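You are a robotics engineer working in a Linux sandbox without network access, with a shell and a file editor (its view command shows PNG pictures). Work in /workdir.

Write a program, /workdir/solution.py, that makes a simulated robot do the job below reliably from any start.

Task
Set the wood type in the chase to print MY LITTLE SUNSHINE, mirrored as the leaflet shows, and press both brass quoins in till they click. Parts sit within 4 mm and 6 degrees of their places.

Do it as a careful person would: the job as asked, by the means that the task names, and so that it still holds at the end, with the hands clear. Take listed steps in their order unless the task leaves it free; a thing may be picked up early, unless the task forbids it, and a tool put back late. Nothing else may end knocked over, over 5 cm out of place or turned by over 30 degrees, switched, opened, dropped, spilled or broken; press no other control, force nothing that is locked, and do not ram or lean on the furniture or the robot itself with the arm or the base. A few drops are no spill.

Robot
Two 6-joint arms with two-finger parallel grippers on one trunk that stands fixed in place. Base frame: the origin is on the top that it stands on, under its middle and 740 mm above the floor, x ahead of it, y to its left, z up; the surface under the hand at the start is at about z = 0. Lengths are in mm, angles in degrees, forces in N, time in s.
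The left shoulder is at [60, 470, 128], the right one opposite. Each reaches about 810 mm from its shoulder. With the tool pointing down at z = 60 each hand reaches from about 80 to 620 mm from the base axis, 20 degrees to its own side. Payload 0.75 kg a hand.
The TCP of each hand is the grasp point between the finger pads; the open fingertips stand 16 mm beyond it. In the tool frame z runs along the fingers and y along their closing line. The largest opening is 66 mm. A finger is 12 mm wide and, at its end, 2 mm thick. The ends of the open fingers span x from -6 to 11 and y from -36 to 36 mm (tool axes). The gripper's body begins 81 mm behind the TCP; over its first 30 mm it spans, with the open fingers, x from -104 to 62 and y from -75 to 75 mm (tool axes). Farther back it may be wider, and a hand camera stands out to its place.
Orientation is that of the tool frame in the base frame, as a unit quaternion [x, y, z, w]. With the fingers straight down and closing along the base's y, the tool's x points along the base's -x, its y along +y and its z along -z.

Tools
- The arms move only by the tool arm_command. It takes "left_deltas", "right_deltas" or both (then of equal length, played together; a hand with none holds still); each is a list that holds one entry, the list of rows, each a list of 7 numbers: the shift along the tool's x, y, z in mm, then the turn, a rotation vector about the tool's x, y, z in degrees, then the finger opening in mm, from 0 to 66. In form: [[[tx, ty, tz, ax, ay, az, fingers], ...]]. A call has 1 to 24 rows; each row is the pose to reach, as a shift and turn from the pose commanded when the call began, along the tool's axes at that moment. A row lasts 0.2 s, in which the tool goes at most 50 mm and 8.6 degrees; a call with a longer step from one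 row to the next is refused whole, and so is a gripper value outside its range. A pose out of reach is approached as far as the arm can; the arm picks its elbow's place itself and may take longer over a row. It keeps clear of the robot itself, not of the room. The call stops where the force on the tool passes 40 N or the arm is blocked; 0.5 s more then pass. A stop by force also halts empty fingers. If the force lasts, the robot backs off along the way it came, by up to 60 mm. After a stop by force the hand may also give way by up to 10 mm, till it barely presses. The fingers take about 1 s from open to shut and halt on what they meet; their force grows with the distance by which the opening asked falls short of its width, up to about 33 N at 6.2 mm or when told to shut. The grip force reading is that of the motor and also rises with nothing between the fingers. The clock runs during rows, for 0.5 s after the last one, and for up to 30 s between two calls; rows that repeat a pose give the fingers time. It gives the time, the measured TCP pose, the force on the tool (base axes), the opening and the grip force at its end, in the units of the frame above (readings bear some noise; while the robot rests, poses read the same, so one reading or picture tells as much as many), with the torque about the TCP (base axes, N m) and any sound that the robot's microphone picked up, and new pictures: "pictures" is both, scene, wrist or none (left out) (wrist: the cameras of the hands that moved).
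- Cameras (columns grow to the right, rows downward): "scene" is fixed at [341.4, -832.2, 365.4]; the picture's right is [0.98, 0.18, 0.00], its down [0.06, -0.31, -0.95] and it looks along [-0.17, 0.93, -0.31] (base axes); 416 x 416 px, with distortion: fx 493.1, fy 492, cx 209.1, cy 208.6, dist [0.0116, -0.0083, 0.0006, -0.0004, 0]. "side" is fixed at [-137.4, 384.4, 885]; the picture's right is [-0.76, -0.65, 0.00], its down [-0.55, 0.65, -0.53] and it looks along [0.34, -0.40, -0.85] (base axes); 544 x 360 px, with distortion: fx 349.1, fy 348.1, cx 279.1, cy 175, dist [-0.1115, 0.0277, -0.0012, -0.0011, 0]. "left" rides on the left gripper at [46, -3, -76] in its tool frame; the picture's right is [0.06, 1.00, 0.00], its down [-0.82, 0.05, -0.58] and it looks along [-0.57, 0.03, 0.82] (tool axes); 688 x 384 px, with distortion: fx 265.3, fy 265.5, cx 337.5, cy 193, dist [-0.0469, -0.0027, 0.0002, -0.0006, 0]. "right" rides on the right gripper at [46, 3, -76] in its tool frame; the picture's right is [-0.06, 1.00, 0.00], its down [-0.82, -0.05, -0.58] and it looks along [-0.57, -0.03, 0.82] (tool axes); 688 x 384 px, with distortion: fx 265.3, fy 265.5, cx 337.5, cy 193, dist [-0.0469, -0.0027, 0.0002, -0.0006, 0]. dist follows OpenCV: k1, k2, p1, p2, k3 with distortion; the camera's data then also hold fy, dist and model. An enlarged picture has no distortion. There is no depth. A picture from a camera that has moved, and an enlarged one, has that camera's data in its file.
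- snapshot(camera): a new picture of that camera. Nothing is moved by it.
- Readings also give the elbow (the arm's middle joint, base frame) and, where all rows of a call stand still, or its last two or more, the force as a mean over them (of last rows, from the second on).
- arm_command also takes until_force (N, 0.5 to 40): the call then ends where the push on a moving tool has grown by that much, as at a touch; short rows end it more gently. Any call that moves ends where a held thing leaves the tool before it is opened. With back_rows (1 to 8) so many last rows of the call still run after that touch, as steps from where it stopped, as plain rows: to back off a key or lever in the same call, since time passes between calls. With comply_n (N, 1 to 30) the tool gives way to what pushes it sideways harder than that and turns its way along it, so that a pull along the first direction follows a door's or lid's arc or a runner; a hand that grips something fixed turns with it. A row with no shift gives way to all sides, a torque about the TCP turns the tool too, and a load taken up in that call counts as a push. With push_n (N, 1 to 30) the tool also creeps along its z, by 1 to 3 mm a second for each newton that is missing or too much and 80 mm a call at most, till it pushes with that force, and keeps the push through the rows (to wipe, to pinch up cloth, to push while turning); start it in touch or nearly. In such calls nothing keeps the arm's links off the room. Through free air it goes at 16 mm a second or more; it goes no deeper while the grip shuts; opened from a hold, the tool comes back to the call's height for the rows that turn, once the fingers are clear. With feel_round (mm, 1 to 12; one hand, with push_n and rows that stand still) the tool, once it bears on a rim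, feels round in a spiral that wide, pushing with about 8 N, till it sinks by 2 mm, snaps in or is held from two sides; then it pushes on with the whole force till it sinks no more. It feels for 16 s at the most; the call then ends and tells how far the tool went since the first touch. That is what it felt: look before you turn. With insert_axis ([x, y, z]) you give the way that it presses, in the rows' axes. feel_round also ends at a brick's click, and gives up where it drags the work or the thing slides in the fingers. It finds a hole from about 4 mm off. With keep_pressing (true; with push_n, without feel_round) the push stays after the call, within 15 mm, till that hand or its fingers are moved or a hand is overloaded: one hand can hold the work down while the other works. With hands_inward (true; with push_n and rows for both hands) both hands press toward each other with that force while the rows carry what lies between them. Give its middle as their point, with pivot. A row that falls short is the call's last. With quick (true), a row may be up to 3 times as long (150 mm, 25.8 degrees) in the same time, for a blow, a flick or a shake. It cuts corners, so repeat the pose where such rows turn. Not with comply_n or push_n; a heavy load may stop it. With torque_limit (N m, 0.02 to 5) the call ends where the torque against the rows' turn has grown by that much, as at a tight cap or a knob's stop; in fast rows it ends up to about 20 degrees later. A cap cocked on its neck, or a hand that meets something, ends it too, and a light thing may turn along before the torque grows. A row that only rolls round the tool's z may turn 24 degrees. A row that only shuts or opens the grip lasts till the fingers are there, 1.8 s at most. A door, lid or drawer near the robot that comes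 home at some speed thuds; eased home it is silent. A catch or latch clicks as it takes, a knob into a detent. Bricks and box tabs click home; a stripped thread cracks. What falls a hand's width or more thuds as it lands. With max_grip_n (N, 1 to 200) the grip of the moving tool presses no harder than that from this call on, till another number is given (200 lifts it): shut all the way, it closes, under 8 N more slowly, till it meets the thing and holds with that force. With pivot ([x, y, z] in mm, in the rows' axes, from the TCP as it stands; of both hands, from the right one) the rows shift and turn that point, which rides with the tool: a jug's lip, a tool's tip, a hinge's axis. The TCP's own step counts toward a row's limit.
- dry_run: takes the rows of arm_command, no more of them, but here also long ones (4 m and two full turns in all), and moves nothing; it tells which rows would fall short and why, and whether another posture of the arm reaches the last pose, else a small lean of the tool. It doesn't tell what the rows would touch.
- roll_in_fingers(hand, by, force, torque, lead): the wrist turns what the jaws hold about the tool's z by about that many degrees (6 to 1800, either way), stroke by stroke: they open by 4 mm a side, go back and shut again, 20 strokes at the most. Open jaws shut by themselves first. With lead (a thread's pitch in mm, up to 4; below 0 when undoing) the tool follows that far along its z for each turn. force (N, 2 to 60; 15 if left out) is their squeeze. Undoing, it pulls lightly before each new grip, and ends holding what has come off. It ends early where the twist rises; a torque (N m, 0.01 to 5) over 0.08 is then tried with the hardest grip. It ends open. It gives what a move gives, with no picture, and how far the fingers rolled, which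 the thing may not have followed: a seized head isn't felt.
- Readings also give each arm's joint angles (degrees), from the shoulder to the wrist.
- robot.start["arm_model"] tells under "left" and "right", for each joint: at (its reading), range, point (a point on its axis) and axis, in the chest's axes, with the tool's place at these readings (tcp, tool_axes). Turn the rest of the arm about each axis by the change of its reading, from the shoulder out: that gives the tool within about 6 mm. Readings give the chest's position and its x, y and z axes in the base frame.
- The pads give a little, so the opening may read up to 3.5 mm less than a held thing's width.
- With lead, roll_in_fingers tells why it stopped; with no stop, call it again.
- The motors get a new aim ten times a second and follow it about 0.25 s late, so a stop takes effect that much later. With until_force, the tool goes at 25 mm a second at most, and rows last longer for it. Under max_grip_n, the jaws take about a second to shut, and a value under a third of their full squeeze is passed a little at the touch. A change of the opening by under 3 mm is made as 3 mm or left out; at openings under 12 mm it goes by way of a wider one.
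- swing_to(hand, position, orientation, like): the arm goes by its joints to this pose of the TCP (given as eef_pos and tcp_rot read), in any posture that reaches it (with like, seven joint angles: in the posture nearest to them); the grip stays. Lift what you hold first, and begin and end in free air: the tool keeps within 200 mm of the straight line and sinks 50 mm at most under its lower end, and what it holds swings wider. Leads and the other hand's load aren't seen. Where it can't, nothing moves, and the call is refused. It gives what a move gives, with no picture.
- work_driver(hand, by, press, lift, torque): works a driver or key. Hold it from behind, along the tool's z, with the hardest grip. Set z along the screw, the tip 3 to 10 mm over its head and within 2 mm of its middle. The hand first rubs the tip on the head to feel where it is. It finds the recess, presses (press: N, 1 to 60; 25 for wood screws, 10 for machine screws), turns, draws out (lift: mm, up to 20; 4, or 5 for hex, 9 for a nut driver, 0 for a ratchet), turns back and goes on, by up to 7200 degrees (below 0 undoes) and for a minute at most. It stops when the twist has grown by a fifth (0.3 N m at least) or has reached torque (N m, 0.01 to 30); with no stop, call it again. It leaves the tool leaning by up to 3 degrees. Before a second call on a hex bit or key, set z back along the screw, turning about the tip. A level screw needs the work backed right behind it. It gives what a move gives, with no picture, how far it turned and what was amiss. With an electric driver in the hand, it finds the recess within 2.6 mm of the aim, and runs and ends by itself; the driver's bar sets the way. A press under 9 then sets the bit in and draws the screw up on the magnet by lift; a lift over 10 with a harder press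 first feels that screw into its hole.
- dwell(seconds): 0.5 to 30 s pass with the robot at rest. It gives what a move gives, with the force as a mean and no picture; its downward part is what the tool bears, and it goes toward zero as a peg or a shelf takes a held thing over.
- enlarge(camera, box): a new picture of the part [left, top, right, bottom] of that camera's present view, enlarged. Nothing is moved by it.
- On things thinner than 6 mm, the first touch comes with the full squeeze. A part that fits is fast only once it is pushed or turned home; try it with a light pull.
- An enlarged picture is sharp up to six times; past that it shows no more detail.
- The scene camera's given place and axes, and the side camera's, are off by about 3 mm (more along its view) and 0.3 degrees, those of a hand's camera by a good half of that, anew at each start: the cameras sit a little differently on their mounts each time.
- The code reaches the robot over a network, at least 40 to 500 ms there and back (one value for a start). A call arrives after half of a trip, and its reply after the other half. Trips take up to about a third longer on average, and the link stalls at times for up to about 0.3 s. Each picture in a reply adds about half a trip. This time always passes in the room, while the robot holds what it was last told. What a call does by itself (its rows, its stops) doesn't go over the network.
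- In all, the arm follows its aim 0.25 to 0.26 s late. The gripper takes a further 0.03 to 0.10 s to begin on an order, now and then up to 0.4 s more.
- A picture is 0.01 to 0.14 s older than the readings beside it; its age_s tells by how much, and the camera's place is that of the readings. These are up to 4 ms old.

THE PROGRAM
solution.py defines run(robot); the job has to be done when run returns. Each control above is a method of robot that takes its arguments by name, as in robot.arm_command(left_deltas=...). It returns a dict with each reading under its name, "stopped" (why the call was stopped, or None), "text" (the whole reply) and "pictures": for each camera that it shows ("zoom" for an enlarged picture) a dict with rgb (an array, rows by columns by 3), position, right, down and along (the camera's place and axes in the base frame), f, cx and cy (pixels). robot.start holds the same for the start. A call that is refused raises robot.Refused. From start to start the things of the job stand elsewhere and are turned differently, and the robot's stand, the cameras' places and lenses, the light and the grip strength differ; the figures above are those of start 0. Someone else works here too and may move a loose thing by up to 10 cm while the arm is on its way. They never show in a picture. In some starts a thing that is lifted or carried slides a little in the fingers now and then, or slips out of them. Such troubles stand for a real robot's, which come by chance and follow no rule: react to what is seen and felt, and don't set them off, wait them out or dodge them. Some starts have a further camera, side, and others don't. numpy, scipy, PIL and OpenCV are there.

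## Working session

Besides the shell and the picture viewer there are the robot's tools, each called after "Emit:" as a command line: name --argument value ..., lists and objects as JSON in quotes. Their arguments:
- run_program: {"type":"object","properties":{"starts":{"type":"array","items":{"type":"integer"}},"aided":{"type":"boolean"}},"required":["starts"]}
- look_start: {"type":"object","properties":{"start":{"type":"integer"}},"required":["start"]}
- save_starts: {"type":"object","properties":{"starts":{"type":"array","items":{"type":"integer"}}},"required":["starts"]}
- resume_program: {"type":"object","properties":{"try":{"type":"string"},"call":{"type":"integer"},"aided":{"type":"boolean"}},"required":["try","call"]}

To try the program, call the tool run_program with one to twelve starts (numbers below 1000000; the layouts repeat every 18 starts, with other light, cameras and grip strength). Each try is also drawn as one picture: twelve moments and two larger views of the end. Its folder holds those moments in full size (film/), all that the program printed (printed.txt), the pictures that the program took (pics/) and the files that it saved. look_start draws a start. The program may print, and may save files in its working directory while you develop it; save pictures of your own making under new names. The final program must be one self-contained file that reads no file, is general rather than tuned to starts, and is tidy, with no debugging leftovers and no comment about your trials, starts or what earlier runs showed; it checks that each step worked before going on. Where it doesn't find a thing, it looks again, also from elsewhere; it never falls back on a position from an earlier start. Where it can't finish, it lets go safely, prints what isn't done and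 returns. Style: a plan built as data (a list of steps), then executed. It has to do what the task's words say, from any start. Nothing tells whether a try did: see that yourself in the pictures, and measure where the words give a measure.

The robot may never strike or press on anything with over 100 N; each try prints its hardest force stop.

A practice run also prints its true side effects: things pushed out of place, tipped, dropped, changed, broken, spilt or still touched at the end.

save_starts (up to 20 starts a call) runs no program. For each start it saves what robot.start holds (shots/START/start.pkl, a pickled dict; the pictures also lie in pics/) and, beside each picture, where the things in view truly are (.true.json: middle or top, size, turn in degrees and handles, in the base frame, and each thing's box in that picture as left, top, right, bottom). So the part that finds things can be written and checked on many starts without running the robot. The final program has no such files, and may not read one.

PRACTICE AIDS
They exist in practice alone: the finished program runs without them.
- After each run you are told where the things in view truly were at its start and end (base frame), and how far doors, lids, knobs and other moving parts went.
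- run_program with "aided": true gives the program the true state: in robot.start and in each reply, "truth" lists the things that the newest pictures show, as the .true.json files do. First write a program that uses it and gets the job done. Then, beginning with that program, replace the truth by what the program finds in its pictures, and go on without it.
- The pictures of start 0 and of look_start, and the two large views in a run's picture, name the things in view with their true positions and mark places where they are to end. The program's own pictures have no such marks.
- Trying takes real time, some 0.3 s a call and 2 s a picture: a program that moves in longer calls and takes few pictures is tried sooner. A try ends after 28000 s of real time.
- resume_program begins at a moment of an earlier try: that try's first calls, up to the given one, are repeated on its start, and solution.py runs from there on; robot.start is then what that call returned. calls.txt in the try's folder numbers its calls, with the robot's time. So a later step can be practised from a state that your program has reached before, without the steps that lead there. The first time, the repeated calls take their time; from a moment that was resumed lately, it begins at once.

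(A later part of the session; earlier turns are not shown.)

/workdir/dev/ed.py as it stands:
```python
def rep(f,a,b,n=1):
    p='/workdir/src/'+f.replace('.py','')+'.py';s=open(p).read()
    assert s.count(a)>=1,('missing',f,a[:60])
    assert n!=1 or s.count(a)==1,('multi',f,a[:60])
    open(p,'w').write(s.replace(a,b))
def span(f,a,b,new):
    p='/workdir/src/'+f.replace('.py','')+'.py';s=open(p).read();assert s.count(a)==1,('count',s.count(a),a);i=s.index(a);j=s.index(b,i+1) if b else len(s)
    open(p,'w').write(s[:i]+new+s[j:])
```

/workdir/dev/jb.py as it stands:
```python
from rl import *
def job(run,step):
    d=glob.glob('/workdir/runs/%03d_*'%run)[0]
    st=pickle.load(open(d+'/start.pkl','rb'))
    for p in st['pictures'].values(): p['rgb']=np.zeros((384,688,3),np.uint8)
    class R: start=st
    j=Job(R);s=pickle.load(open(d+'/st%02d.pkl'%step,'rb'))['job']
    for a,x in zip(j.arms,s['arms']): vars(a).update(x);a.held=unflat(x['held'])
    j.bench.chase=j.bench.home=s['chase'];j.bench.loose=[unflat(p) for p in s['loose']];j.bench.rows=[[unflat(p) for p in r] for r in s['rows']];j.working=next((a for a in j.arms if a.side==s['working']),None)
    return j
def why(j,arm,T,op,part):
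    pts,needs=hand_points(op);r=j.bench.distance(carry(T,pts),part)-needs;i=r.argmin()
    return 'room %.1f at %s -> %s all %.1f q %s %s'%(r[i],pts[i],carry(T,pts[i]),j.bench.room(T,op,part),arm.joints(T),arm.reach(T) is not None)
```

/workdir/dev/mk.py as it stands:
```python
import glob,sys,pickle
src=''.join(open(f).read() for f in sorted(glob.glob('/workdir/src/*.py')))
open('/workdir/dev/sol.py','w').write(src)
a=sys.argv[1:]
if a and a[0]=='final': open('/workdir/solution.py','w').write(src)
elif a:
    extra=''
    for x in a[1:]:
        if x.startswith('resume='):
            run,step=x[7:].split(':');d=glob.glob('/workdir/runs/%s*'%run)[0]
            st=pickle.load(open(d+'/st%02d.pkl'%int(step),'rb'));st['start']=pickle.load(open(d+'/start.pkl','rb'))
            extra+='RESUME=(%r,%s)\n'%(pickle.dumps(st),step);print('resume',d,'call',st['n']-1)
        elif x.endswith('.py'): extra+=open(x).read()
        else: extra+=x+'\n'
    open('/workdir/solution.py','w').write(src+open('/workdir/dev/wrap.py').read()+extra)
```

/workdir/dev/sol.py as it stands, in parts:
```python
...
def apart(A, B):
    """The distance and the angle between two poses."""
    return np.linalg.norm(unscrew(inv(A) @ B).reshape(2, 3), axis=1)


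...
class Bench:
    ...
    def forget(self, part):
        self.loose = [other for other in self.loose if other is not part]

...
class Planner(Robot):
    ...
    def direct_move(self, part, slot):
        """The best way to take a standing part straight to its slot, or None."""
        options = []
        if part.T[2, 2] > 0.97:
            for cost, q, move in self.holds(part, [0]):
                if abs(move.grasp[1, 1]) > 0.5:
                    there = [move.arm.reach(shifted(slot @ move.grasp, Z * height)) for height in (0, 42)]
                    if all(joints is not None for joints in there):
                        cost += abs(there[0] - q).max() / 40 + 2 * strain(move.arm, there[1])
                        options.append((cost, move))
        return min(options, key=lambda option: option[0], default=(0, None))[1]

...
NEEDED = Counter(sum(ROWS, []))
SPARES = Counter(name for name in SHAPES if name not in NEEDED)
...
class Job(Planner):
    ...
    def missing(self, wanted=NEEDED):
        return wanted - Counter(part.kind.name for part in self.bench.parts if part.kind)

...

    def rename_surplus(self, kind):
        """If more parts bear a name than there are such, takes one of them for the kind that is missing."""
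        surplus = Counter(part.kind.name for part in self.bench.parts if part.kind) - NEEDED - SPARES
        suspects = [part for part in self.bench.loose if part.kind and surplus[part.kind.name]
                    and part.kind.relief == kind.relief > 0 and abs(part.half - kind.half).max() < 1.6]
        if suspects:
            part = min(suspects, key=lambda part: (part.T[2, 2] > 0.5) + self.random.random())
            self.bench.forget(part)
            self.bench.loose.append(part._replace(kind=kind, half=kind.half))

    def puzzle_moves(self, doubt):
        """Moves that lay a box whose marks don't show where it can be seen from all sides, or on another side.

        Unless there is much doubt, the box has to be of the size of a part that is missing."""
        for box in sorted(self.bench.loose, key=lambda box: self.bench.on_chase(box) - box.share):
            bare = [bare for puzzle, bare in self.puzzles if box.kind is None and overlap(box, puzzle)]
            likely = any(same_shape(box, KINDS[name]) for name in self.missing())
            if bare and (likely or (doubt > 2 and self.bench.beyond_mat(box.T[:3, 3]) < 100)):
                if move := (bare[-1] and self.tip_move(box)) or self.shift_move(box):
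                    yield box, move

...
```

```bash
cd /workdir/dev; cat > e8.py <<'E'
from ed import *
span('i_job','    def rename_surplus(','    def puzzle_moves(',
'''    def rename_surplus(self, kind):
        """If more letters bear a name than there are such, takes the least certain for the kind that is missing.

        The look before the grasp tests that guess. Where one has been tested, the others come first."""
        surplus = Counter(part.kind.name for part in self.bench.parts if part.kind) - NEEDED - SPARES
        suspects = [part for part in self.bench.loose
                    if part.kind and surplus[part.kind.name] and part.kind.relief == kind.relief > 0]
        if suspects:
            part = min(suspects, key=lambda part: part.match + sum(apart(part.T, T)[0] < 30 for _, T in self.tries))
            self.bench.forget(part)
            self.bench.loose.append(part._replace(kind=kind, half=kind.half))

''')
rep('h_job','for height in (0, 42)]','for height in (0, 75)]')
E
python e8.py; python mk.py dev; cat k5.py | head -30; awk 'length>120' sol.py; cd ..; awk '/=== step 4 /,/=== step 5 /' runs/027_start70/trace.txt | grep -E "survey|turn_puz|pick|identify ->|<blank |clear_hand|_move" | grep -v "measure_held" | cut -c1-200 | head -30
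```

```text
from jb import *
import json,sys
CH={1:(150,0),13:(150,0),0:(200,0),17:(200,0),2:(300,-50),4:(300,-50)}
def layout(s):
    P={}
    for f in glob.glob('/workdir/shots/%d/pics/*.true.json'%s):
        for t in json.load(open(f))['things']: P[tuple(t['centre'])]=t
    return list(P.values())
def mkpart(t,flip=0):
    w=t['name'].split();name={'blank':'blank','brass':'quoin'}.get(w[0]) or ('heart' if 'heart' in t['name'] else 'quoin' if 'quoin' in t['name'] else w[1].upper())
    k=KINDS[name];R=rot(Z*t['yaw'])
    if t['tilt']>45:
        h=t['foot_top_z'][1]-t['foot_top_z'][0]
        R=R@rot(Y*90*(1-2*flip)) if abs(h-2*k.half[0])<abs(h-22) else R@rot(X*90*(1-2*flip))
        z=t['foot_top_z'][0]+abs(R[2])@k.half
    else: z=t['foot_top_z'][0]+k.half[2]
    return Part(k,pose((*t['centre'][:2],z),R),k.half,1,1)
if __name__=='__main__':
  for s in map(int,sys.argv[1:]):
    class R: start=pickle.load(open('../shots/%d/start.pkl'%s,'rb'))
    j=Job(R);j.bench=Bench(pose((*CH.get(s,(250,0)),18)));out=[];t0=time.time()
    for a in j.arms: a.q=a.joints(j.rest_pose(a))
    ts=[t for t in layout(s) if 'block' in t['name'] or 'quoin' in t['name']];j.bench.loose=[mkpart(t,s%2) for t in ts]
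    for row,name in [(r,n) for r,ns in enumerate(ROWS) for n in ns]:
        slot=j.bench.chase@j.next_slot(row);ps=[p for p in j.bench.loose if p.kind.name==name];seq=''
        if ps:
            part=min(ps,key=lambda p:np.linalg.norm(p.T[:3,3]-slot[:3,3])-500*p.T[2,2]);p0=part.T[:3,3]
            for i in range(6):
                m=j.next_move(part,slot)
                if m is None: seq+='!FAIL%s'%part.T[:3,3];j.bench.forget(part);break
 173  358.3   turn_puzzles f 0
 173  358.3   survey f None 0
 200  422.8    identify -> (<None [  45.7 -107.4   10. ] tilt0 yaw-133 h[13.8 21.8 19.6] s0.89 m0.00> False)  cpu1.2
 210  449.6    identify -> (None False)  cpu1.3
 255  561.9   turn_puzzles f 1
 255  561.9    shift_move <None [  43.5 -106.9    9.6] tilt0 yaw-132 h[13.6 21.9 18.8] s0.90 m0.00> -> <right ax[-0. -1. -0.] z[ 0.4  0.  -0.9] o34 site[ 233.3 -189.1   16.4]>  
 255  561.9    pick <None [  43.5 -106.9    9.6] tilt0 yaw-132 h[13.6 21.9 18.8] s0.90 m0.00> <right ax[-0. -1. -0.] z[ 0.4  0.  -0.9] o34 site[ 233.3 -189.1   16.4]>
 265  584.6    pick -> True  
 281  618.0    identify -> (<None [ 233.2 -191.5   16.9] tilt0 yaw180 h[13.8 21.5 19.6] s0.99 m0.00> True)  cpu1.7
 281  618.0   next_move <blank [ 233.2 -191.5   16.9] tilt0 yaw-0 h s0.99 m0.00> T[276.7 -60.6  20. ] -> <right ax[-0. -1. -0.] z[ 0.  0. -1.] o34 siteNone>  
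 281  618.0   pick <blank [ 233.2 -191.5   16.9] tilt0 yaw-0 h s0.99 m0.00> <right ax[-0. -1. -0.] z[ 0.  0. -1.] o34 siteNone>
 283  621.6    observe right [ 233.2 -191.5   16.9] <blank [ 233.2 -191.5   16.9] tilt0 yaw-0 h s0.99 m0.00> -> (<blank [ 234.3 -191.2   16.8] tilt0 yaw0 h s0.98 m0.00> V)  
 290  635.6   pick -> True  
 301  656.3    check_set right 0 <blank [275.9 -60.8  20.5] tilt1 yaw-0 h s0.92 m0.00>
 302  656.3     see_in_row right 0 2 -> <blank [275.9 -60.4  20.1] tilt0 yaw-1 h s1.00 m0.00>  
```

```bash
cd /workdir/dev; ls ../shots | tr '\n' ' '; (timeout 560 python k5.py 0 1 2 3 4 5 6 7 8 > k5a.txt 2>&1 &); timeout 560 python k5.py 9 10 11 12 13 14 15 16 17 > k5b.txt 2>&1; sleep 15; cut -c1-260 k5a.txt k5b.txt
```

```text
0 1 10 11 12 13 14 15 16 17 2 3 4 5 6 7 8 9 0 16 M:r Y:l blank:r L:l I:l T:l T:r L:fl E:r quoin:- S:r U:l N:r S:l H:l I:l N:sr E:- heart:- quoin:- 2s
1 16 M:sr Y:r blank:r L:sl I:l T:r T:r L:l E:l quoin:- S:r U:l N:r S:sr H:l I:l N:sr E:- heart:- quoin:- 5s
9 16 M:r Y:sr blank:r L:l I:l T:l T:r L:fl E:r quoin:- S:r U:l N:sfr S:sr H:sfl I:sfl N:fr E:- heart:- quoin:- 7s
10 16 M:r Y:r blank:r L:l I:sl T:r T:l L:fl E:l quoin:- S:r U:l N:r S:r H:l I:l N:r E:- heart:- quoin:- 1s
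11 16 M:r Y:r blank:sr L:l I:l T:l T:r L:sfl E:sl quoin:- S:r U:l N:r S:r H:l I:l N:r E:- heart:- quoin:- 4s
12 16 M:sfr Y:r blank:r L:l I:l T:l T:r L:fl E:r quoin:- S:r U:fl N:r S:l H:l I:l N:r E:- heart:- quoin:- 2s
13 16 M:r Y:r blank:sr L:l I:l T:r T:l L:sfl E:l quoin:- S:r U:sl N:r S:r H:l I:l N:sfr E:- heart:- quoin:- 4s
14 16 M:r Y:r blank:r L:l I:r T:l T:r L:l E:l quoin:- S:r U:l N:r S:r H:l I:l N:sfr E:- heart:- quoin:- 2s
15 16 M:r Y:r blank:r L:l I:l T:r T:r L:l E:sl quoin:- S:r U:sfl N:r S:r H:l I:l N:r E:- heart:- quoin:- 2s
16 16 M:r Y:sr blank:r L:l I:l T:l T:r L:fl E:r quoin:- S:r U:l N:r S:r H:l I:l N:sfr E:- heart:- quoin:- 4s
17 16 M:sfr Y:r blank:r L:l I:l T:r T:r L:sfl E:r quoin:- S:r U:l N:r S:r H:l I:l N:r E:- heart:- quoin:- 2s
```

```bash
cd /workdir/dev; sleep 30; cut -c1-260 k5a.txt; pgrep -fa k5.py; tail -n +30 k5.py
```

```text
0 16 M:r Y:l blank:r L:l I:l T:l T:r L:fl E:r quoin:- S:r U:l N:r S:l H:l I:l N:sr E:- heart:- quoin:- 2s
1 16 M:sr Y:r blank:r L:sl I:l T:r T:r L:l E:l quoin:- S:r U:l N:r S:sr H:l I:l N:sr E:- heart:- quoin:- 5s
2 16 M:r Y:r blank:r L:sr I:sr T:sr T:r L:l E:r quoin:- S:r U:sr N:r S:sr H:sr I:l N:r E:- heart:- quoin:- 49s
3 16 M:r Y:r blank:r L:l I:l T:l T:r L:l E:l quoin:- S:r U:l N:r S:r H:l I:l N:r E:- heart:- quoin:- 1s
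9505 timeout 560 python k5.py 0 1 2 3 4 5 6 7 8
                if m is None: seq+='!FAIL%s'%part.T[:3,3];j.bench.forget(part);break
                j.bench.forget(part);j.working=m.arm
                if m.site is None: seq+=m.arm.side[0];break
                seq+='f' if upward(m.site)@upward(part.T)<.5 else 's';part=part._replace(T=m.site);j.bench.loose.append(part)
        j.bench.rows[row].append(Part(KINDS[name],slot,KINDS[name].half,1,1))
        out.append(name+':'+(seq or '-'))
    print(s,len(ts),' '.join(out),'%.0fs'%(time.time()-t0),flush=True)
```

```bash
cd /workdir/dev; sleep 60; cut -c1-260 k5a.txt | tail -n +5; pkill -f k5.py; cp sol.py sol75.py; sed -i 's/for height in (0, 75)/for height in (0, 42)/' sol.py; timeout 250 python k5.py 2 4; cp sol75.py sol.py;  sed -i 's/for height in (0, 75)/for height in (0, 60)/' sol.py; timeout 250 python k5.py 2 4
```

```text
4 16 M:r Y:r blank:r L:sr I:sr T:sr T:r L:sfl E:r quoin:- S:r U:sr N:r S:r H:sr I:l N:r E:- heart:- quoin:- 40s
5 16 M:r Y:r blank:sr L:l I:l T:l T:r L:l E:r quoin:- S:sr U:sfl N:r S:l H:l I:l N:r E:- heart:- quoin:- 2s
6 16 M:r Y:r blank:sr L:l I:l T:r T:l L:l E:r quoin:- S:r U:l N:r S:r H:l I:l N:r E:- heart:- quoin:- 1s
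7 16 M:fr Y:sr blank:r L:l I:r T:l T:r L:l E:r quoin:- S:r U:sfl N:l S:r H:l I:l N:r E:- heart:- quoin:- 8s
8 16 M:r Y:r blank:r L:l I:l T:r T:r L:sfl E:r quoin:- S:r U:l N:l S:sr H:l I:l N:r E:- heart:- quoin:- 2s
2 16 M:r Y:r blank:r L:sr I:sr T:sr T:r L:l E:r quoin:- S:r U:sr N:r S:sr H:sr I:l N:r E:- heart:- quoin:- 46s
4 16 M:r Y:r blank:r L:sr I:sr T:sr T:r L:sfl E:r quoin:- S:r U:sr N:r S:r H:sr I:l N:r E:- heart:- quoin:- 40s
2 16 M:r Y:r blank:r L:sr I:sr T:sr T:r L:l E:r quoin:- S:r U:sr N:r S:sr H:sr I:l N:r E:- heart:- quoin:- 47s
4 16 M:r Y:r blank:r L:sr I:sr T:sr T:r L:sfl E:r quoin:- S:r U:sr N:r S:r H:sr I:l N:r E:- heart:- quoin:- 42s
```

```bash
cd /workdir; python dev/mk.py dev; grep -n "for height in" solution.py
```

```text
532:        for height in np.linspace(0, self.relief, 4):
1582:                    there = [move.arm.reach(shifted(slot @ move.grasp, Z * height)) for height in (0, 75)]
```

Emit:
run_program --starts '[84,81,91,103,125,144,166,195]'

```text
start 84: the program ran to its end; ended at 1255 s after 804 calls; force stops 0; side effects: none; picture: runs/028_start84/film.png
truly, at the start (base frame, mm): letter m type block middle [136.0, -158.0, 10.0], turned 157.0 degrees; letter y type block middle [355.0, 23.0, 19.0], turned -62.0 degrees; blank spacing block middle [69.0, -131.0, 10.0], turned 124.0 degrees; letter l type block middle [272.0, 196.0, 19.0], turned -113.0 degrees; letter i type block middle [375.0, 305.0, 19.0], turned -121.0 degrees; letter t type block middle [262.0, -329.0, 19.0], turned -164.0 degrees; letter t type block middle [420.0, 33.0, 19.0], turned -99.0 degrees; letter l type block middle [133.0, 258.0, 7.0], turned 7.0 degrees; letter e type block middle [322.0, -187.0, 19.0], turned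 17.0 degrees; letter s type block middle [437.0, -160.0, 19.0], turned 146.0 degrees; letter u type block middle [133.0, 167.0, 8.0], turned -61.0 degrees; letter n type block middle [387.0, -269.0, 19.0], turned 139.0 degrees; letter s type block middle [369.0, 118.0, 19.0], turned 175.0 degrees; letter h type block middle [335.0, 290.0, 19.0], turned 123.0 degrees; letter i type block middle [444.0, 165.0, 19.0], turned 112.0 degrees; letter n type block middle [173.0, -307.0, 19.0], turned -98.0 degrees
truly, at the end (base frame, mm): letter m type block middle [274.0, -93.0, 22.0], turned -90.0 degrees; letter y type block middle [274.0, -75.0, 22.0], turned -90.0 degrees; blank spacing block middle [274.0, -59.0, 20.0], turned 90.0 degrees; letter l type block middle [274.0, -45.0, 22.0], turned -90.0 degrees; letter i type block middle [227.0, -17.0, 22.0], turned -90.0 degrees; letter t type block middle [274.0, -2.0, 22.0], turned -90.0 degrees; letter t type block middle [274.0, -18.0, 22.0], turned -90.0 degrees; letter l type block middle [274.0, 13.0, 22.0], turned -90.0 degrees; letter e type block middle [274.0, 28.0, 22.0], turned -90.0 degrees; letter s type block middle [227.0, -95.0, 22.0], turned 90.0 degrees; letter u type block middle [226.0, -80.0, 22.0], turned -90.0 degrees; letter n type block middle [227.0, -2.0, 22.0], turned -90.0 degrees; letter s type block middle [227.0, -47.0, 22.0], turned 90.0 degrees; letter h type block middle [227.0, -31.0, 22.0], turned 90.0 degrees; letter i type block middle [274.0, -32.0, 22.0], turned 90.0 degrees; letter n type block middle [227.0, -63.0, 22.0], turned -90.0 degrees
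All steps are done.

start 81: the program ran to its end; ended at 1452 s after 914 calls; force stops 0; side effects: none; picture: runs/028_start81/film.png
truly, at the start (base frame, mm): letter m type block middle [225.0, -150.0, 19.0], turned 92.0 degrees; letter y type block middle [427.0, 112.0, 19.0], turned -144.0 degrees; blank spacing block middle [392.0, -357.0, 10.0], turned 106.0 degrees; letter l type block middle [197.0, 245.0, 19.0], turned -113.0 degrees; letter i type block middle [225.0, 357.0, 6.0], turned 44.0 degrees; letter t type block middle [302.0, -257.0, 19.0], turned 28.0 degrees; letter t type block middle [407.0, 32.0, 19.0], turned -168.0 degrees; letter l type block middle [133.0, 234.0, 11.0], turned -116.0 degrees; letter e type block middle [334.0, -89.0, 19.0], turned -46.0 degrees; letter s type block middle [449.0, -34.0, 19.0], turned -120.0 degrees; letter u type block middle [357.0, 360.0, 12.0], turned 148.0 degrees; letter n type block middle [159.0, -359.0, 9.0], turned -66.0 degrees; letter s type block middle [394.0, -26.0, 19.0], turned -110.0 degrees; letter h type block middle [140.0, 260.0, 9.0], turned -148.0 degrees; letter i type block middle [345.0, 152.0, 19.0], turned -18.0 degrees; letter n type block middle [307.0, -364.0, 9.0], turned -67.0 degrees
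truly, at the end (base frame, mm): letter m type block middle [275.0, -92.0, 22.0], turned -90.0 degrees; letter y type block middle [274.0, -74.0, 22.0], turned -90.0 degrees; blank spacing block middle [275.0, -58.0, 20.0], turned 90.0 degrees; letter l type block middle [274.0, -44.0, 22.0], turned -90.0 degrees; letter i type block middle [226.0, -16.0, 22.0], turned 90.0 degrees; letter t type block middle [274.0, -1.0, 22.0], turned -90.0 degrees; letter t type block middle [274.0, -17.0, 22.0], turned -90.0 degrees; letter l type block middle [274.0, 14.0, 22.0], turned -90.0 degrees; letter e type block middle [274.0, 29.0, 22.0], turned -90.0 degrees; letter s type block middle [226.0, -47.0, 22.0], turned -90.0 degrees; letter u type block middle [227.0, -79.0, 22.0], turned -90.0 degrees; letter n type block middle [227.0, -63.0, 22.0], turned 90.0 degrees; letter s type block middle [227.0, -94.0, 22.0], turned 90.0 degrees; letter h type block middle [226.0, -31.0, 22.0], turned -90.0 degrees; letter i type block middle [274.0, -31.0, 22.0], turned 90.0 degrees; letter n type block middle [227.0, -2.0, 22.0], turned 90.0 degrees
All steps are done.

start 91: the program ran to its end; ended at 1580 s after 1039 calls; force stops 0; side effects: none; picture: runs/028_start91/film.png
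truly, at the start (base frame, mm): letter m type block middle [11.0, -106.0, 12.0], turned -177.0 degrees; letter y type block middle [268.0, -208.0, 19.0], turned -18.0 degrees; blank spacing block middle [182.0, -219.0, 17.0], turned 67.0 degrees; letter l type block middle [68.0, 288.0, 19.0], turned -174.0 degrees; letter i type block middle [187.0, 268.0, 19.0], turned -178.0 degrees; letter t type block middle [167.0, -163.0, 19.0], turned -24.0 degrees; letter t type block middle [359.0, 24.0, 19.0], turned 140.0 degrees; letter l type block middle [239.0, 320.0, 19.0], turned 125.0 degrees; letter e type block middle [264.0, 4.0, 19.0], turned 115.0 degrees; letter s type block middle [250.0, -130.0, 19.0], turned 78.0 degrees; letter u type block middle [120.0, 265.0, 19.0], turned 63.0 degrees; letter n type block middle [67.0, -263.0, 19.0], turned 55.0 degrees; letter s type block middle [367.0, -151.0, 19.0], turned -177.0 degrees; letter h type block middle [284.0, 321.0, 19.0], turned -130.0 degrees; letter i type block middle [349.0, 69.0, 19.0], turned -178.0 degrees; letter n type block middle [238.0, -354.0, 12.0], turned 41.0 degrees
truly, at the end (base frame, mm): letter m type block middle [174.0, -93.0, 22.0], turned -90.0 degrees; letter y type block middle [174.0, -75.0, 22.0], turned -90.0 degrees; blank spacing block middle [174.0, -59.0, 20.0], turned 90.0 degrees; letter l type block middle [174.0, 13.0, 22.0], turned -90.0 degrees; letter i type block middle [126.0, -17.0, 22.0], turned -90.0 degrees; letter t type block middle [174.0, -2.0, 22.0], turned -90.0 degrees; letter t type block middle [174.0, -18.0, 22.0], turned -90.0 degrees; letter l type block middle [174.0, -45.0, 22.0], turned -90.0 degrees; letter e type block middle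 [174.0, 28.0, 22.0], turned -90.0 degrees; letter s type block middle [126.0, -95.0, 22.0], turned -90.0 degrees; letter u type block middle [125.0, -80.0, 22.0], turned -90.0 degrees; letter n type block middle [126.0, -63.0, 22.0], turned 90.0 degrees; letter s type block middle [126.0, -47.0, 22.0], turned 90.0 degrees; letter h type block middle [126.0, -31.0, 22.0], turned 90.0 degrees; letter i type block middle [173.0, -32.0, 22.0], turned -90.0 degrees; letter n type block middle [126.0, -2.0, 22.0], turned 90.0 degrees
All steps are done.

start 103: the program ran to its end; ended at 1673 s after 995 calls; force stops 0; side effects: none; picture: runs/028_start103/film.png
truly, at the start (base frame, mm): letter m type block middle [254.0, -339.0, 19.0], turned -46.0 degrees; letter y type block middle [361.0, -59.0, 19.0], turned -173.0 degrees; blank spacing block middle [195.0, -359.0, 10.0], turned 132.0 degrees; letter l type block middle [265.0, 229.0, 19.0], turned 70.0 degrees; letter i type block middle [319.0, 289.0, 19.0], turned -109.0 degrees; letter t type block middle [153.0, -198.0, 19.0], turned 33.0 degrees; letter t type block middle [344.0, 200.0, 19.0], turned 21.0 degrees; letter l type block middle [40.0, 117.0, 7.0], turned 144.0 degrees; letter e type block middle [229.0, -41.0, 19.0], turned -135.0 degrees; letter s type block middle [262.0, -2.0, 19.0], turned 149.0 degrees; letter u type block middle [154.0, 310.0, 19.0], turned 135.0 degrees; letter n type block middle [162.0, -365.0, 11.0], turned -152.0 degrees; letter s type block middle [226.0, -144.0, 19.0], turned 146.0 degrees; letter h type block middle [213.0, 287.0, 19.0], turned 8.0 degrees; letter i type block middle [369.0, 127.0, 19.0], turned -49.0 degrees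; letter n type block middle [48.0, -122.0, 15.0], turned -121.0 degrees
truly, at the end (base frame, mm): letter m type block middle [174.0, -93.0, 22.0], turned -90.0 degrees; letter y type block middle [174.0, -75.0, 22.0], turned -90.0 degrees; blank spacing block middle [174.0, -59.0, 20.0], turned 90.0 degrees; letter l type block middle [174.0, -45.0, 22.0], turned -90.0 degrees; letter i type block middle [126.0, -17.0, 22.0], turned 90.0 degrees; letter t type block middle [174.0, -18.0, 22.0], turned -90.0 degrees; letter t type block middle [174.0, -2.0, 22.0], turned -90.0 degrees; letter l type block middle [174.0, 13.0, 22.0], turned -90.0 degrees; letter e type block middle [174.0, 28.0, 22.0], turned -90.0 degrees; letter s type block middle [126.0, -47.0, 22.0], turned -90.0 degrees; letter u type block middle [126.0, -80.0, 22.0], turned -90.0 degrees; letter n type block middle [126.0, -2.0, 22.0], turned -90.0 degrees; letter s type block middle [126.0, -95.0, 22.0], turned -90.0 degrees; letter h type block middle [126.0, -31.0, 22.0], turned -90.0 degrees; letter i type block middle [174.0, -32.0, 22.0], turned 90.0 degrees; letter n type block middle [126.0, -63.0, 22.0], turned 90.0 degrees
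A move was stopped and is begun anew: no way with room
A move was stopped and is begun anew: stopped in row 4 (left hand): the held thing left the tool; the commanded pose is now the measured one
All steps are done.

start 125: the program ran to its end; ended at 1283 s after 790 calls; force stops 0; side effects: none; picture: runs/028_start125/film.png
truly, at the start (base frame, mm): letter m type block middle [84.0, -321.0, 10.0], turned -79.0 degrees; letter y type block middle [383.0, -35.0, 19.0], turned 77.0 degrees; blank spacing block middle [-34.0, -122.0, 10.0], turned 82.0 degrees; letter l type block middle [252.0, 285.0, 19.0], turned -25.0 degrees; letter i type block middle [181.0, 160.0, 19.0], turned 111.0 degrees; letter t type block middle [286.0, -279.0, 19.0], turned -2.0 degrees; letter t type block middle [300.0, -150.0, 19.0], turned 100.0 degrees; letter l type block middle [327.0, 357.0, 7.0], turned -131.0 degrees; letter e type block middle [405.0, -93.0, 19.0], turned 40.0 degrees; letter s type block middle [255.0, -173.0, 19.0], turned -1.0 degrees; letter u type block middle [119.0, 235.0, 19.0], turned 29.0 degrees; letter n type block middle [327.0, -282.0, 19.0], turned -134.0 degrees; letter s type block middle [401.0, -135.0, 19.0], turned -35.0 degrees; letter h type block middle [196.0, 328.0, 19.0], turned -163.0 degrees; letter i type block middle [417.0, 118.0, 19.0], turned 120.0 degrees; letter n type block middle [98.0, -176.0, 15.0], turned -48.0 degrees
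truly, at the end (base frame, mm): letter m type block middle [224.0, -93.0, 22.0], turned -90.0 degrees; letter y type block middle [225.0, -74.0, 22.0], turned -90.0 degrees; blank spacing block middle [225.0, -58.0, 20.0], turned 90.0 degrees; letter l type block middle [225.0, -44.0, 22.0], turned -90.0 degrees; letter i type block middle [224.0, -31.0, 22.0], turned 90.0 degrees; letter t type block middle [224.0, -1.0, 22.0], turned -90.0 degrees; letter t type block middle [224.0, -17.0, 22.0], turned -90.0 degrees; letter l type block middle [225.0, 14.0, 22.0], turned -90.0 degrees; letter e type block middle [225.0, 28.0, 22.0], turned -90.0 degrees; letter s type block middle [177.0, -95.0, 22.0], turned -90.0 degrees; letter u type block middle [177.0, -79.0, 22.0], turned -90.0 degrees; letter n type block middle [177.0, -2.0, 22.0], turned 90.0 degrees; letter s type block middle [176.0, -47.0, 22.0], turned 90.0 degrees; letter h type block middle [177.0, -31.0, 22.0], turned -90.0 degrees; letter i type block middle [177.0, -16.0, 22.0], turned 90.0 degrees; letter n type block middle [177.0, -63.0, 22.0], turned -90.0 degrees
All steps are done.

start 144: the program ran to its end; ended at 1294 s after 792 calls; force stops 0; side effects: none; picture: runs/028_start144/film.png
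truly, at the start (base frame, mm): letter m type block middle [291.0, -273.0, 19.0], turned -58.0 degrees; letter y type block middle [385.0, 111.0, 19.0], turned -156.0 degrees; blank spacing block middle [179.0, -326.0, 17.0], turned -111.0 degrees; letter l type block middle [191.0, 176.0, 19.0], turned 93.0 degrees; letter i type block middle [222.0, 319.0, 19.0], turned -123.0 degrees; letter t type block middle [273.0, -360.0, 12.0], turned -87.0 degrees; letter t type block middle [313.0, 109.0, 19.0], turned 155.0 degrees; letter l type block middle [86.0, 128.0, 11.0], turned 107.0 degrees; letter e type block middle [342.0, -76.0, 19.0], turned -68.0 degrees; letter s type block middle [342.0, -161.0, 19.0], turned 117.0 degrees; letter u type block middle [210.0, 359.0, 12.0], turned -89.0 degrees; letter n type block middle [60.0, -199.0, 12.0], turned 176.0 degrees; letter s type block middle [413.0, 71.0, 19.0], turned -139.0 degrees; letter h type block middle [150.0, 206.0, 19.0], turned -71.0 degrees; letter i type block middle [289.0, -26.0, 19.0], turned 29.0 degrees; letter n type block middle [43.0, -286.0, 12.0], turned -69.0 degrees
truly, at the end (base frame, mm): letter m type block middle [225.0, -93.0, 22.0], turned -90.0 degrees; letter y type block middle [225.0, -74.0, 22.0], turned -90.0 degrees; blank spacing block middle [225.0, -58.0, 20.0], turned -90.0 degrees; letter l type block middle [225.0, -44.0, 22.0], turned -90.0 degrees; letter i type block middle [177.0, -16.0, 22.0], turned -90.0 degrees; letter t type block middle [225.0, -1.0, 22.0], turned -90.0 degrees; letter t type block middle [225.0, -17.0, 22.0], turned -90.0 degrees; letter l type block middle [225.0, 14.0, 22.0], turned -90.0 degrees; letter e type block middle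 [225.0, 28.0, 22.0], turned -90.0 degrees; letter s type block middle [177.0, -95.0, 22.0], turned 90.0 degrees; letter u type block middle [177.0, -79.0, 22.0], turned -90.0 degrees; letter n type block middle [177.0, -63.0, 22.0], turned -90.0 degrees; letter s type block middle [177.0, -47.0, 22.0], turned -90.0 degrees; letter h type block middle [177.0, -31.0, 22.0], turned -90.0 degrees; letter i type block middle [225.0, -31.0, 22.0], turned 90.0 degrees; letter n type block middle [177.0, -2.0, 22.0], turned -90.0 degrees
All steps are done.

start 166: the program ran to its end; ended at 1683 s after 871 calls; force stops 0; side effects: none; picture: runs/028_start166/film.png
truly, at the start (base frame, mm): letter m type block middle [299.0, -260.0, 19.0], turned 39.0 degrees; letter y type block middle [354.0, -203.0, 19.0], turned -131.0 degrees; blank spacing block middle [262.0, -316.0, 17.0], turned 97.0 degrees; letter l type block middle [356.0, 261.0, 19.0], turned -93.0 degrees; letter i type block middle [279.0, 281.0, 19.0], turned 83.0 degrees; letter t type block middle [394.0, -296.0, 19.0], turned 98.0 degrees; letter t type block middle [495.0, -25.0, 19.0], turned 10.0 degrees; letter l type block middle [190.0, 224.0, 7.0], turned 37.0 degrees; letter e type block middle [487.0, -104.0, 19.0], turned -85.0 degrees; letter s type block middle [474.0, -259.0, 19.0], turned -160.0 degrees; letter u type block middle [304.0, 177.0, 19.0], turned -170.0 degrees; letter n type block middle [381.0, -336.0, 19.0], turned -118.0 degrees; letter s type block middle [464.0, -171.0, 19.0], turned 105.0 degrees; letter h type block middle [235.0, 260.0, 19.0], turned 53.0 degrees; letter i type block middle [418.0, 66.0, 19.0], turned 110.0 degrees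; letter n type block middle [297.0, -377.0, 19.0], turned -109.0 degrees
truly, at the end (base frame, mm): letter m type block middle [324.0, -141.0, 22.0], turned -90.0 degrees; letter y type block middle [324.0, -123.0, 22.0], turned -90.0 degrees; blank spacing block middle [324.0, -107.0, 20.0], turned 90.0 degrees; letter l type block middle [324.0, -93.0, 22.0], turned -90.0 degrees; letter i type block middle [279.0, 281.0, 19.0], turned 83.0 degrees; letter t type block middle [324.0, -50.0, 22.0], turned -90.0 degrees; letter t type block middle [324.0, -66.0, 22.0], turned -90.0 degrees; letter l type block middle [324.0, -35.0, 22.0], turned -90.0 degrees; letter e type block middle [324.0, -20.0, 22.0], turned -90.0 degrees; letter s type block middle [276.0, -94.0, 22.0], turned -90.0 degrees; letter u type block middle [276.0, -128.0, 22.0], turned -90.0 degrees; letter n type block middle [276.0, -111.0, 22.0], turned 90.0 degrees; letter s type block middle [276.0, -143.0, 22.0], turned -90.0 degrees; letter h type block middle [241.0, 207.0, 19.0], turned 60.0 degrees; letter i type block middle [324.0, -80.0, 22.0], turned -90.0 degrees; letter n type block middle [297.0, -377.0, 19.0], turned -109.0 degrees
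Not done (the H didn't go into its place): set H in row 2; set I in row 2; set N in row 2; set E in row 2; set heart in row 2; look over the type; set the quoin of row 1; set the quoin of row 2; press the quoin of row 1 in; press the quoin of row 2 in; proofread; take the hands clear

start 195: the program ran to its end; ended at 1161 s after 720 calls; force stops 0; side effects: none; picture: runs/028_start195/film.png
truly, at the start (base frame, mm): letter m type block middle [377.0, -335.0, 19.0], turned 72.0 degrees; letter y type block middle [335.0, -124.0, 19.0], turned -67.0 degrees; blank spacing block middle [372.0, -234.0, 17.0], turned 135.0 degrees; letter l type block middle [417.0, 259.0, 19.0], turned 39.0 degrees; letter i type block middle [224.0, 137.0, 19.0], turned 35.0 degrees; letter t type block middle [308.0, -250.0, 19.0], turned 113.0 degrees; letter t type block middle [371.0, -87.0, 19.0], turned -107.0 degrees; letter l type block middle [302.0, 310.0, 19.0], turned 85.0 degrees; letter e type block middle [413.0, -6.0, 19.0], turned 133.0 degrees; letter s type block middle [353.0, -33.0, 19.0], turned -69.0 degrees; letter u type block middle [184.0, 362.0, 11.0], turned 152.0 degrees; letter n type block middle [274.0, -197.0, 19.0], turned 31.0 degrees; letter s type block middle [448.0, -135.0, 19.0], turned 15.0 degrees; letter h type block middle [148.0, 239.0, 15.0], turned 79.0 degrees; letter i type block middle [426.0, 218.0, 19.0], turned -2.0 degrees; letter n type block middle [191.0, -300.0, 19.0], turned -41.0 degrees
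truly, at the end (base frame, mm): letter m type block middle [275.0, -92.0, 22.0], turned -90.0 degrees; letter y type block middle [274.0, -73.0, 22.0], turned -90.0 degrees; blank spacing block middle [275.0, -57.0, 20.0], turned 90.0 degrees; letter l type block middle [275.0, -43.0, 22.0], turned -90.0 degrees; letter i type block middle [274.0, -30.0, 22.0], turned 90.0 degrees; letter t type block middle [275.0, -16.0, 22.0], turned -90.0 degrees; letter t type block middle [274.0, 0.0, 22.0], turned -90.0 degrees; letter l type block middle [275.0, 15.0, 22.0], turned -90.0 degrees; letter e type block middle [275.0, 29.0, 22.0], turned -90.0 degrees; letter s type block middle [227.0, -94.0, 22.0], turned 90.0 degrees; letter u type block middle [227.0, -78.0, 22.0], turned -90.0 degrees; letter n type block middle [227.0, -62.0, 22.0], turned 90.0 degrees; letter s type block middle [227.0, -46.0, 22.0], turned 90.0 degrees; letter h type block middle [227.0, -30.0, 22.0], turned 90.0 degrees; letter i type block middle [226.0, -15.0, 22.0], turned -90.0 degrees; letter n type block middle [226.0, -1.0, 22.0], turned -90.0 degrees
All steps are done.
```

```bash
cd /workdir; awk '/=== step 15 /,0' runs/028_start166/trace.txt | grep -vE "glide|settle|measure_held|put_down| pick <" | cut -c1-215 | head -48
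```

```text
 528  984.1  === step 15 set H in row 2 wall 1228
 528  984.1  set_part 1 4
 528  984.1    shift_move <H [237.3 261.2  18. ] tilt0 yaw144 h s0.78 m0.97> -> <left ax[1. 0. 0.] z[ 0.   0.2 -1. ] o29 site[243.7 206.2  17.8]>  cpu1.3
 528  984.1   next_move <H [237.3 261.2  18. ] tilt0 yaw144 h s0.78 m0.97> T[279.  -77.   20.8] -> <left ax[1. 0. 0.] z[ 0.   0.2 -1. ] o29 site[243.7 206.2  17.8]>  cpu11.0
 531 1003.7    observe left [237.3 261.2  18. ] <H [237.3 261.2  18. ] tilt0 yaw144 h s0.78 m0.97> -> (<H [240.  262.1  18. ] tilt0 yaw-36 h s1.00 m0.97> V)  
 537 1013.5   pick -> True  
 546 1025.3    observe left [243.7 206.2  17.8] <H [243.7 206.2  17.8] tilt0 yaw150 h s1.00 m0.82> 14 -> (<H [242.2 206.9  18. ] tilt0 yaw150 h s1.00 m0.98> V)  
 546 1025.3    shift_move <H [242.2 206.9  18. ] tilt0 yaw150 h s1.00 m0.98> -> <left ax[1. 0. 0.] z[ 0.   0.3 -0.9] o29 site[243.7 206.2  17.8]>  cpu1.7
 546 1025.3   next_move <H [242.2 206.9  18. ] tilt0 yaw150 h s1.00 m0.98> T[279.  -77.   20.8] -> <left ax[1. 0. 0.] z[ 0.   0.3 -0.9] o29 site[243.7 206.2  17.8]>  cpu13.6
 548 1041.4    observe left [242.2 206.9  18. ] <H [242.2 206.9  18. ] tilt0 yaw150 h s1.00 m0.98> -> (<H [243.1 206.5  17.8] tilt0 yaw-30 h s1.00 m0.98> V)  
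 554 1051.4   pick -> True  
 563 1063.0    observe left [243.7 206.2  17.8] <H [243.7 206.2  17.8] tilt0 yaw150 h s0.97 m0.87> 14 -> (<H [242.8 207.3  17.8] tilt0 yaw150 h s1.00 m0.98> V)  
 563 1063.0    shift_move <H [242.8 207.3  17.8] tilt0 yaw150 h s1.00 m0.98> -> <left ax[1. 0. 0.] z[ 0.   0.4 -0.9] o29 site[243.7 206.2  17.8]>  cpu1.5
 563 1063.0   next_move <H [242.8 207.3  17.8] tilt0 yaw150 h s1.00 m0.98> T[279.  -77.   20.8] -> <left ax[1. 0. 0.] z[ 0.   0.4 -0.9] o29 site[243.7 206.2  17.8]>  cpu11.7
 565 1077.2    observe left [242.8 207.3  17.8] <H [242.8 207.3  17.8] tilt0 yaw150 h s1.00 m0.98> -> (<H [242.6 207.5  17.7] tilt0 yaw151 h s1.00 m0.98> V)  
 570 1085.8   pick -> True  
 579 1097.1    observe left [243.7 206.2  17.8] <H [243.7 206.2  17.8] tilt0 yaw150 h s1.00 m0.84> 14 -> (<H [242.6 206.9  18. ] tilt0 yaw-30 h s0.97 m0.98> V)  
 579 1097.1    shift_move <H [242.6 206.9  18. ] tilt0 yaw-30 h s0.97 m0.98> -> <left ax[-1. -0. -0.] z[ 0.  -0.5 -0.9] o29 site[243.7 206.2  17.8]>  cpu1.6
 579 1097.1   next_move <H [242.6 206.9  18. ] tilt0 yaw-30 h s0.97 m0.98> T[279.  -77.   20.8] -> <left ax[-1. -0. -0.] z[ 0.  -0.5 -0.9] o29 site[243.7 206.2  17.8]>  cpu13.6
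 581 1113.2    observe left [242.6 206.9  18. ] <H [242.6 206.9  18. ] tilt0 yaw-30 h s0.97 m0.98> -> (<H [242.  207.4  17.8] tilt0 yaw-30 h s0.98 m0.98> V)  
 586 1121.7   pick -> True  
 595 1132.7    observe left [243.7 206.2  17.8] <H [243.7 206.2  17.8] tilt0 yaw-30 h s0.96 m0.90> 14 -> (<H [243.8 206.3  17.8] tilt0 yaw-30 h s0.98 m0.98> V)  
 595 1132.7    shift_move <H [243.8 206.3  17.8] tilt0 yaw-30 h s0.98 m0.98> -> <left ax[-1. -0. -0.] z[ 0.  0. -1.] o29 site[243.7 206.2  17.8]>  cpu1.3
 595 1132.7   next_move <H [243.8 206.3  17.8] tilt0 yaw-30 h s0.98 m0.98> T[279.  -77.   20.8] -> <left ax[-1. -0. -0.] z[ 0.  0. -1.] o29 site[243.7 206.2  17.8]>  cpu10.9
 597 1146.9    observe left [243.8 206.3  17.8] <H [243.8 206.3  17.8] tilt0 yaw-30 h s0.98 m0.98> -> (<H [243.4 206.7  17.9] tilt0 yaw-30 h s1.00 m0.96> V)  
 604 1157.8   pick -> True  
 613 1168.9    observe left [243.7 206.2  17.8] <H [243.7 206.2  17.8] tilt0 yaw-30 h s0.91 m0.90> 14 -> (<H [242.5 206.1  17.9] tilt0 yaw150 h s1.00 m0.96> V)  
 613 1168.9    shift_move <H [242.5 206.1  17.9] tilt0 yaw150 h s1.00 m0.96> -> <left ax[1. 0. 0.] z[ 0.  0. -1.] o29 site[243.7 206.2  17.7]>  cpu1.4
 613 1168.9   next_move <H [242.5 206.1  17.9] tilt0 yaw150 h s1.00 m0.96> T[279.  -77.   20.8] -> <left ax[1. 0. 0.] z[ 0.  0. -1.] o29 site[243.7 206.2  17.7]>  cpu11.6
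 615 1183.0    observe left [242.5 206.1  17.9] <H [242.5 206.1  17.9] tilt0 yaw150 h s1.00 m0.96> -> (<H [242.8 206.2  17.9] tilt0 yaw-30 h s0.98 m0.96> V)  
 620 1191.6   pick -> True  
 630 1204.3    observe left [243.7 206.2  17.7] <H [243.7 206.2  17.7] tilt0 yaw150 h s0.96 m0.89> 14 -> (<H [244.  205.5  18. ] tilt0 yaw150 h s0.97 m0.96> V)  
 630 1204.3    shift_move <H [244.  205.5  18. ] tilt0 yaw150 h s0.97 m0.96> -> <left ax[1. 0. 0.] z[ 0.  -0.2 -1. ] o29 site[243.7 206.2  17.7]>  cpu1.3
 630 1204.3   next_move <H [244.  205.5  18. ] tilt0 yaw150 h s0.97 m0.96> T[279.  -77.   20.8] -> <left ax[1. 0. 0.] z[ 0.  -0.2 -1. ] o29 site[243.7 206.2  17.7]>  cpu10.9
 632 1217.8    observe left [244.  205.5  18. ] <H [244.  205.5  18. ] tilt0 yaw150 h s0.97 m0.96> -> (<H [243.8 205.4  18. ] tilt0 yaw-30 h s0.98 m0.90> V)  
 639 1229.2   pick -> True  
 649 1242.0    observe left [243.7 206.2  17.7] <H [243.7 206.2  17.7] tilt0 yaw150 h s0.84 m0.79> 14 -> (<H [243.2 206.8  17.9] tilt0 yaw150 h s0.97 m0.89> V)  
 649 1242.0    shift_move <H [243.2 206.8  17.9] tilt0 yaw150 h s0.97 m0.89> -> <left ax[1. 0. 0.] z[ 0.  -0.2 -1. ] o29 site[243.7 206.2  17.7]>  cpu1.3
 649 1242.0   next_move <H [243.2 206.8  17.9] tilt0 yaw150 h s0.97 m0.89> T[279.  -77.   20.8] -> <left ax[1. 0. 0.] z[ 0.  -0.2 -1. ] o29 site[243.7 206.2  17.7]>  cpu11.1
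 651 1255.7    observe left [243.2 206.8  17.9] <H [243.2 206.8  17.9] tilt0 yaw150 h s0.97 m0.89> -> (<H [243.1 206.8  18. ] tilt0 yaw150 h s1.00 m0.90> V)  
 658 1266.9   pick -> True  
 667 1278.2    observe left [243.7 206.2  17.7] <H [243.7 206.2  17.7] tilt0 yaw150 h s0.81 m0.78> 14 -> (<H [242.6 207.   17.9] tilt0 yaw150 h s0.95 m0.89> V)  
 667 1278.2    shift_move <H [242.6 207.   17.9] tilt0 yaw150 h s0.95 m0.89> -> <left ax[1. 0. 0.] z[ 0.  -0.4 -0.9] o29 site[243.7 206.2  17.7]>  cpu1.3
 667 1278.2   next_move <H [242.6 207.   17.9] tilt0 yaw150 h s0.95 m0.89> T[279.  -77.   20.8] -> <left ax[1. 0. 0.] z[ 0.  -0.4 -0.9] o29 site[243.7 206.2  17.7]>  cpu10.6
 669 1291.6    observe left [242.6 207.   17.9] <H [242.6 207.   17.9] tilt0 yaw150 h s0.95 m0.89> -> (<H [242.8 207.3  18. ] tilt0 yaw150 h s0.98 m0.98> V)  
 676 1302.4   pick -> True  
 685 1313.7    observe left [243.7 206.2  17.7] <H [243.7 206.2  17.7] tilt0 yaw150 h s0.91 m0.82> 14 -> (<H [243.5 207.5  17.9] tilt0 yaw-30 h s0.98 m0.97> V)  
 685 1313.7    shift_move <H [243.5 207.5  17.9] tilt0 yaw-30 h s0.98 m0.97> -> <left ax[-1. -0. -0.] z[ 0.   0.4 -0.9] o29 site[243.7 206.2  17.7]>  cpu1.2
```

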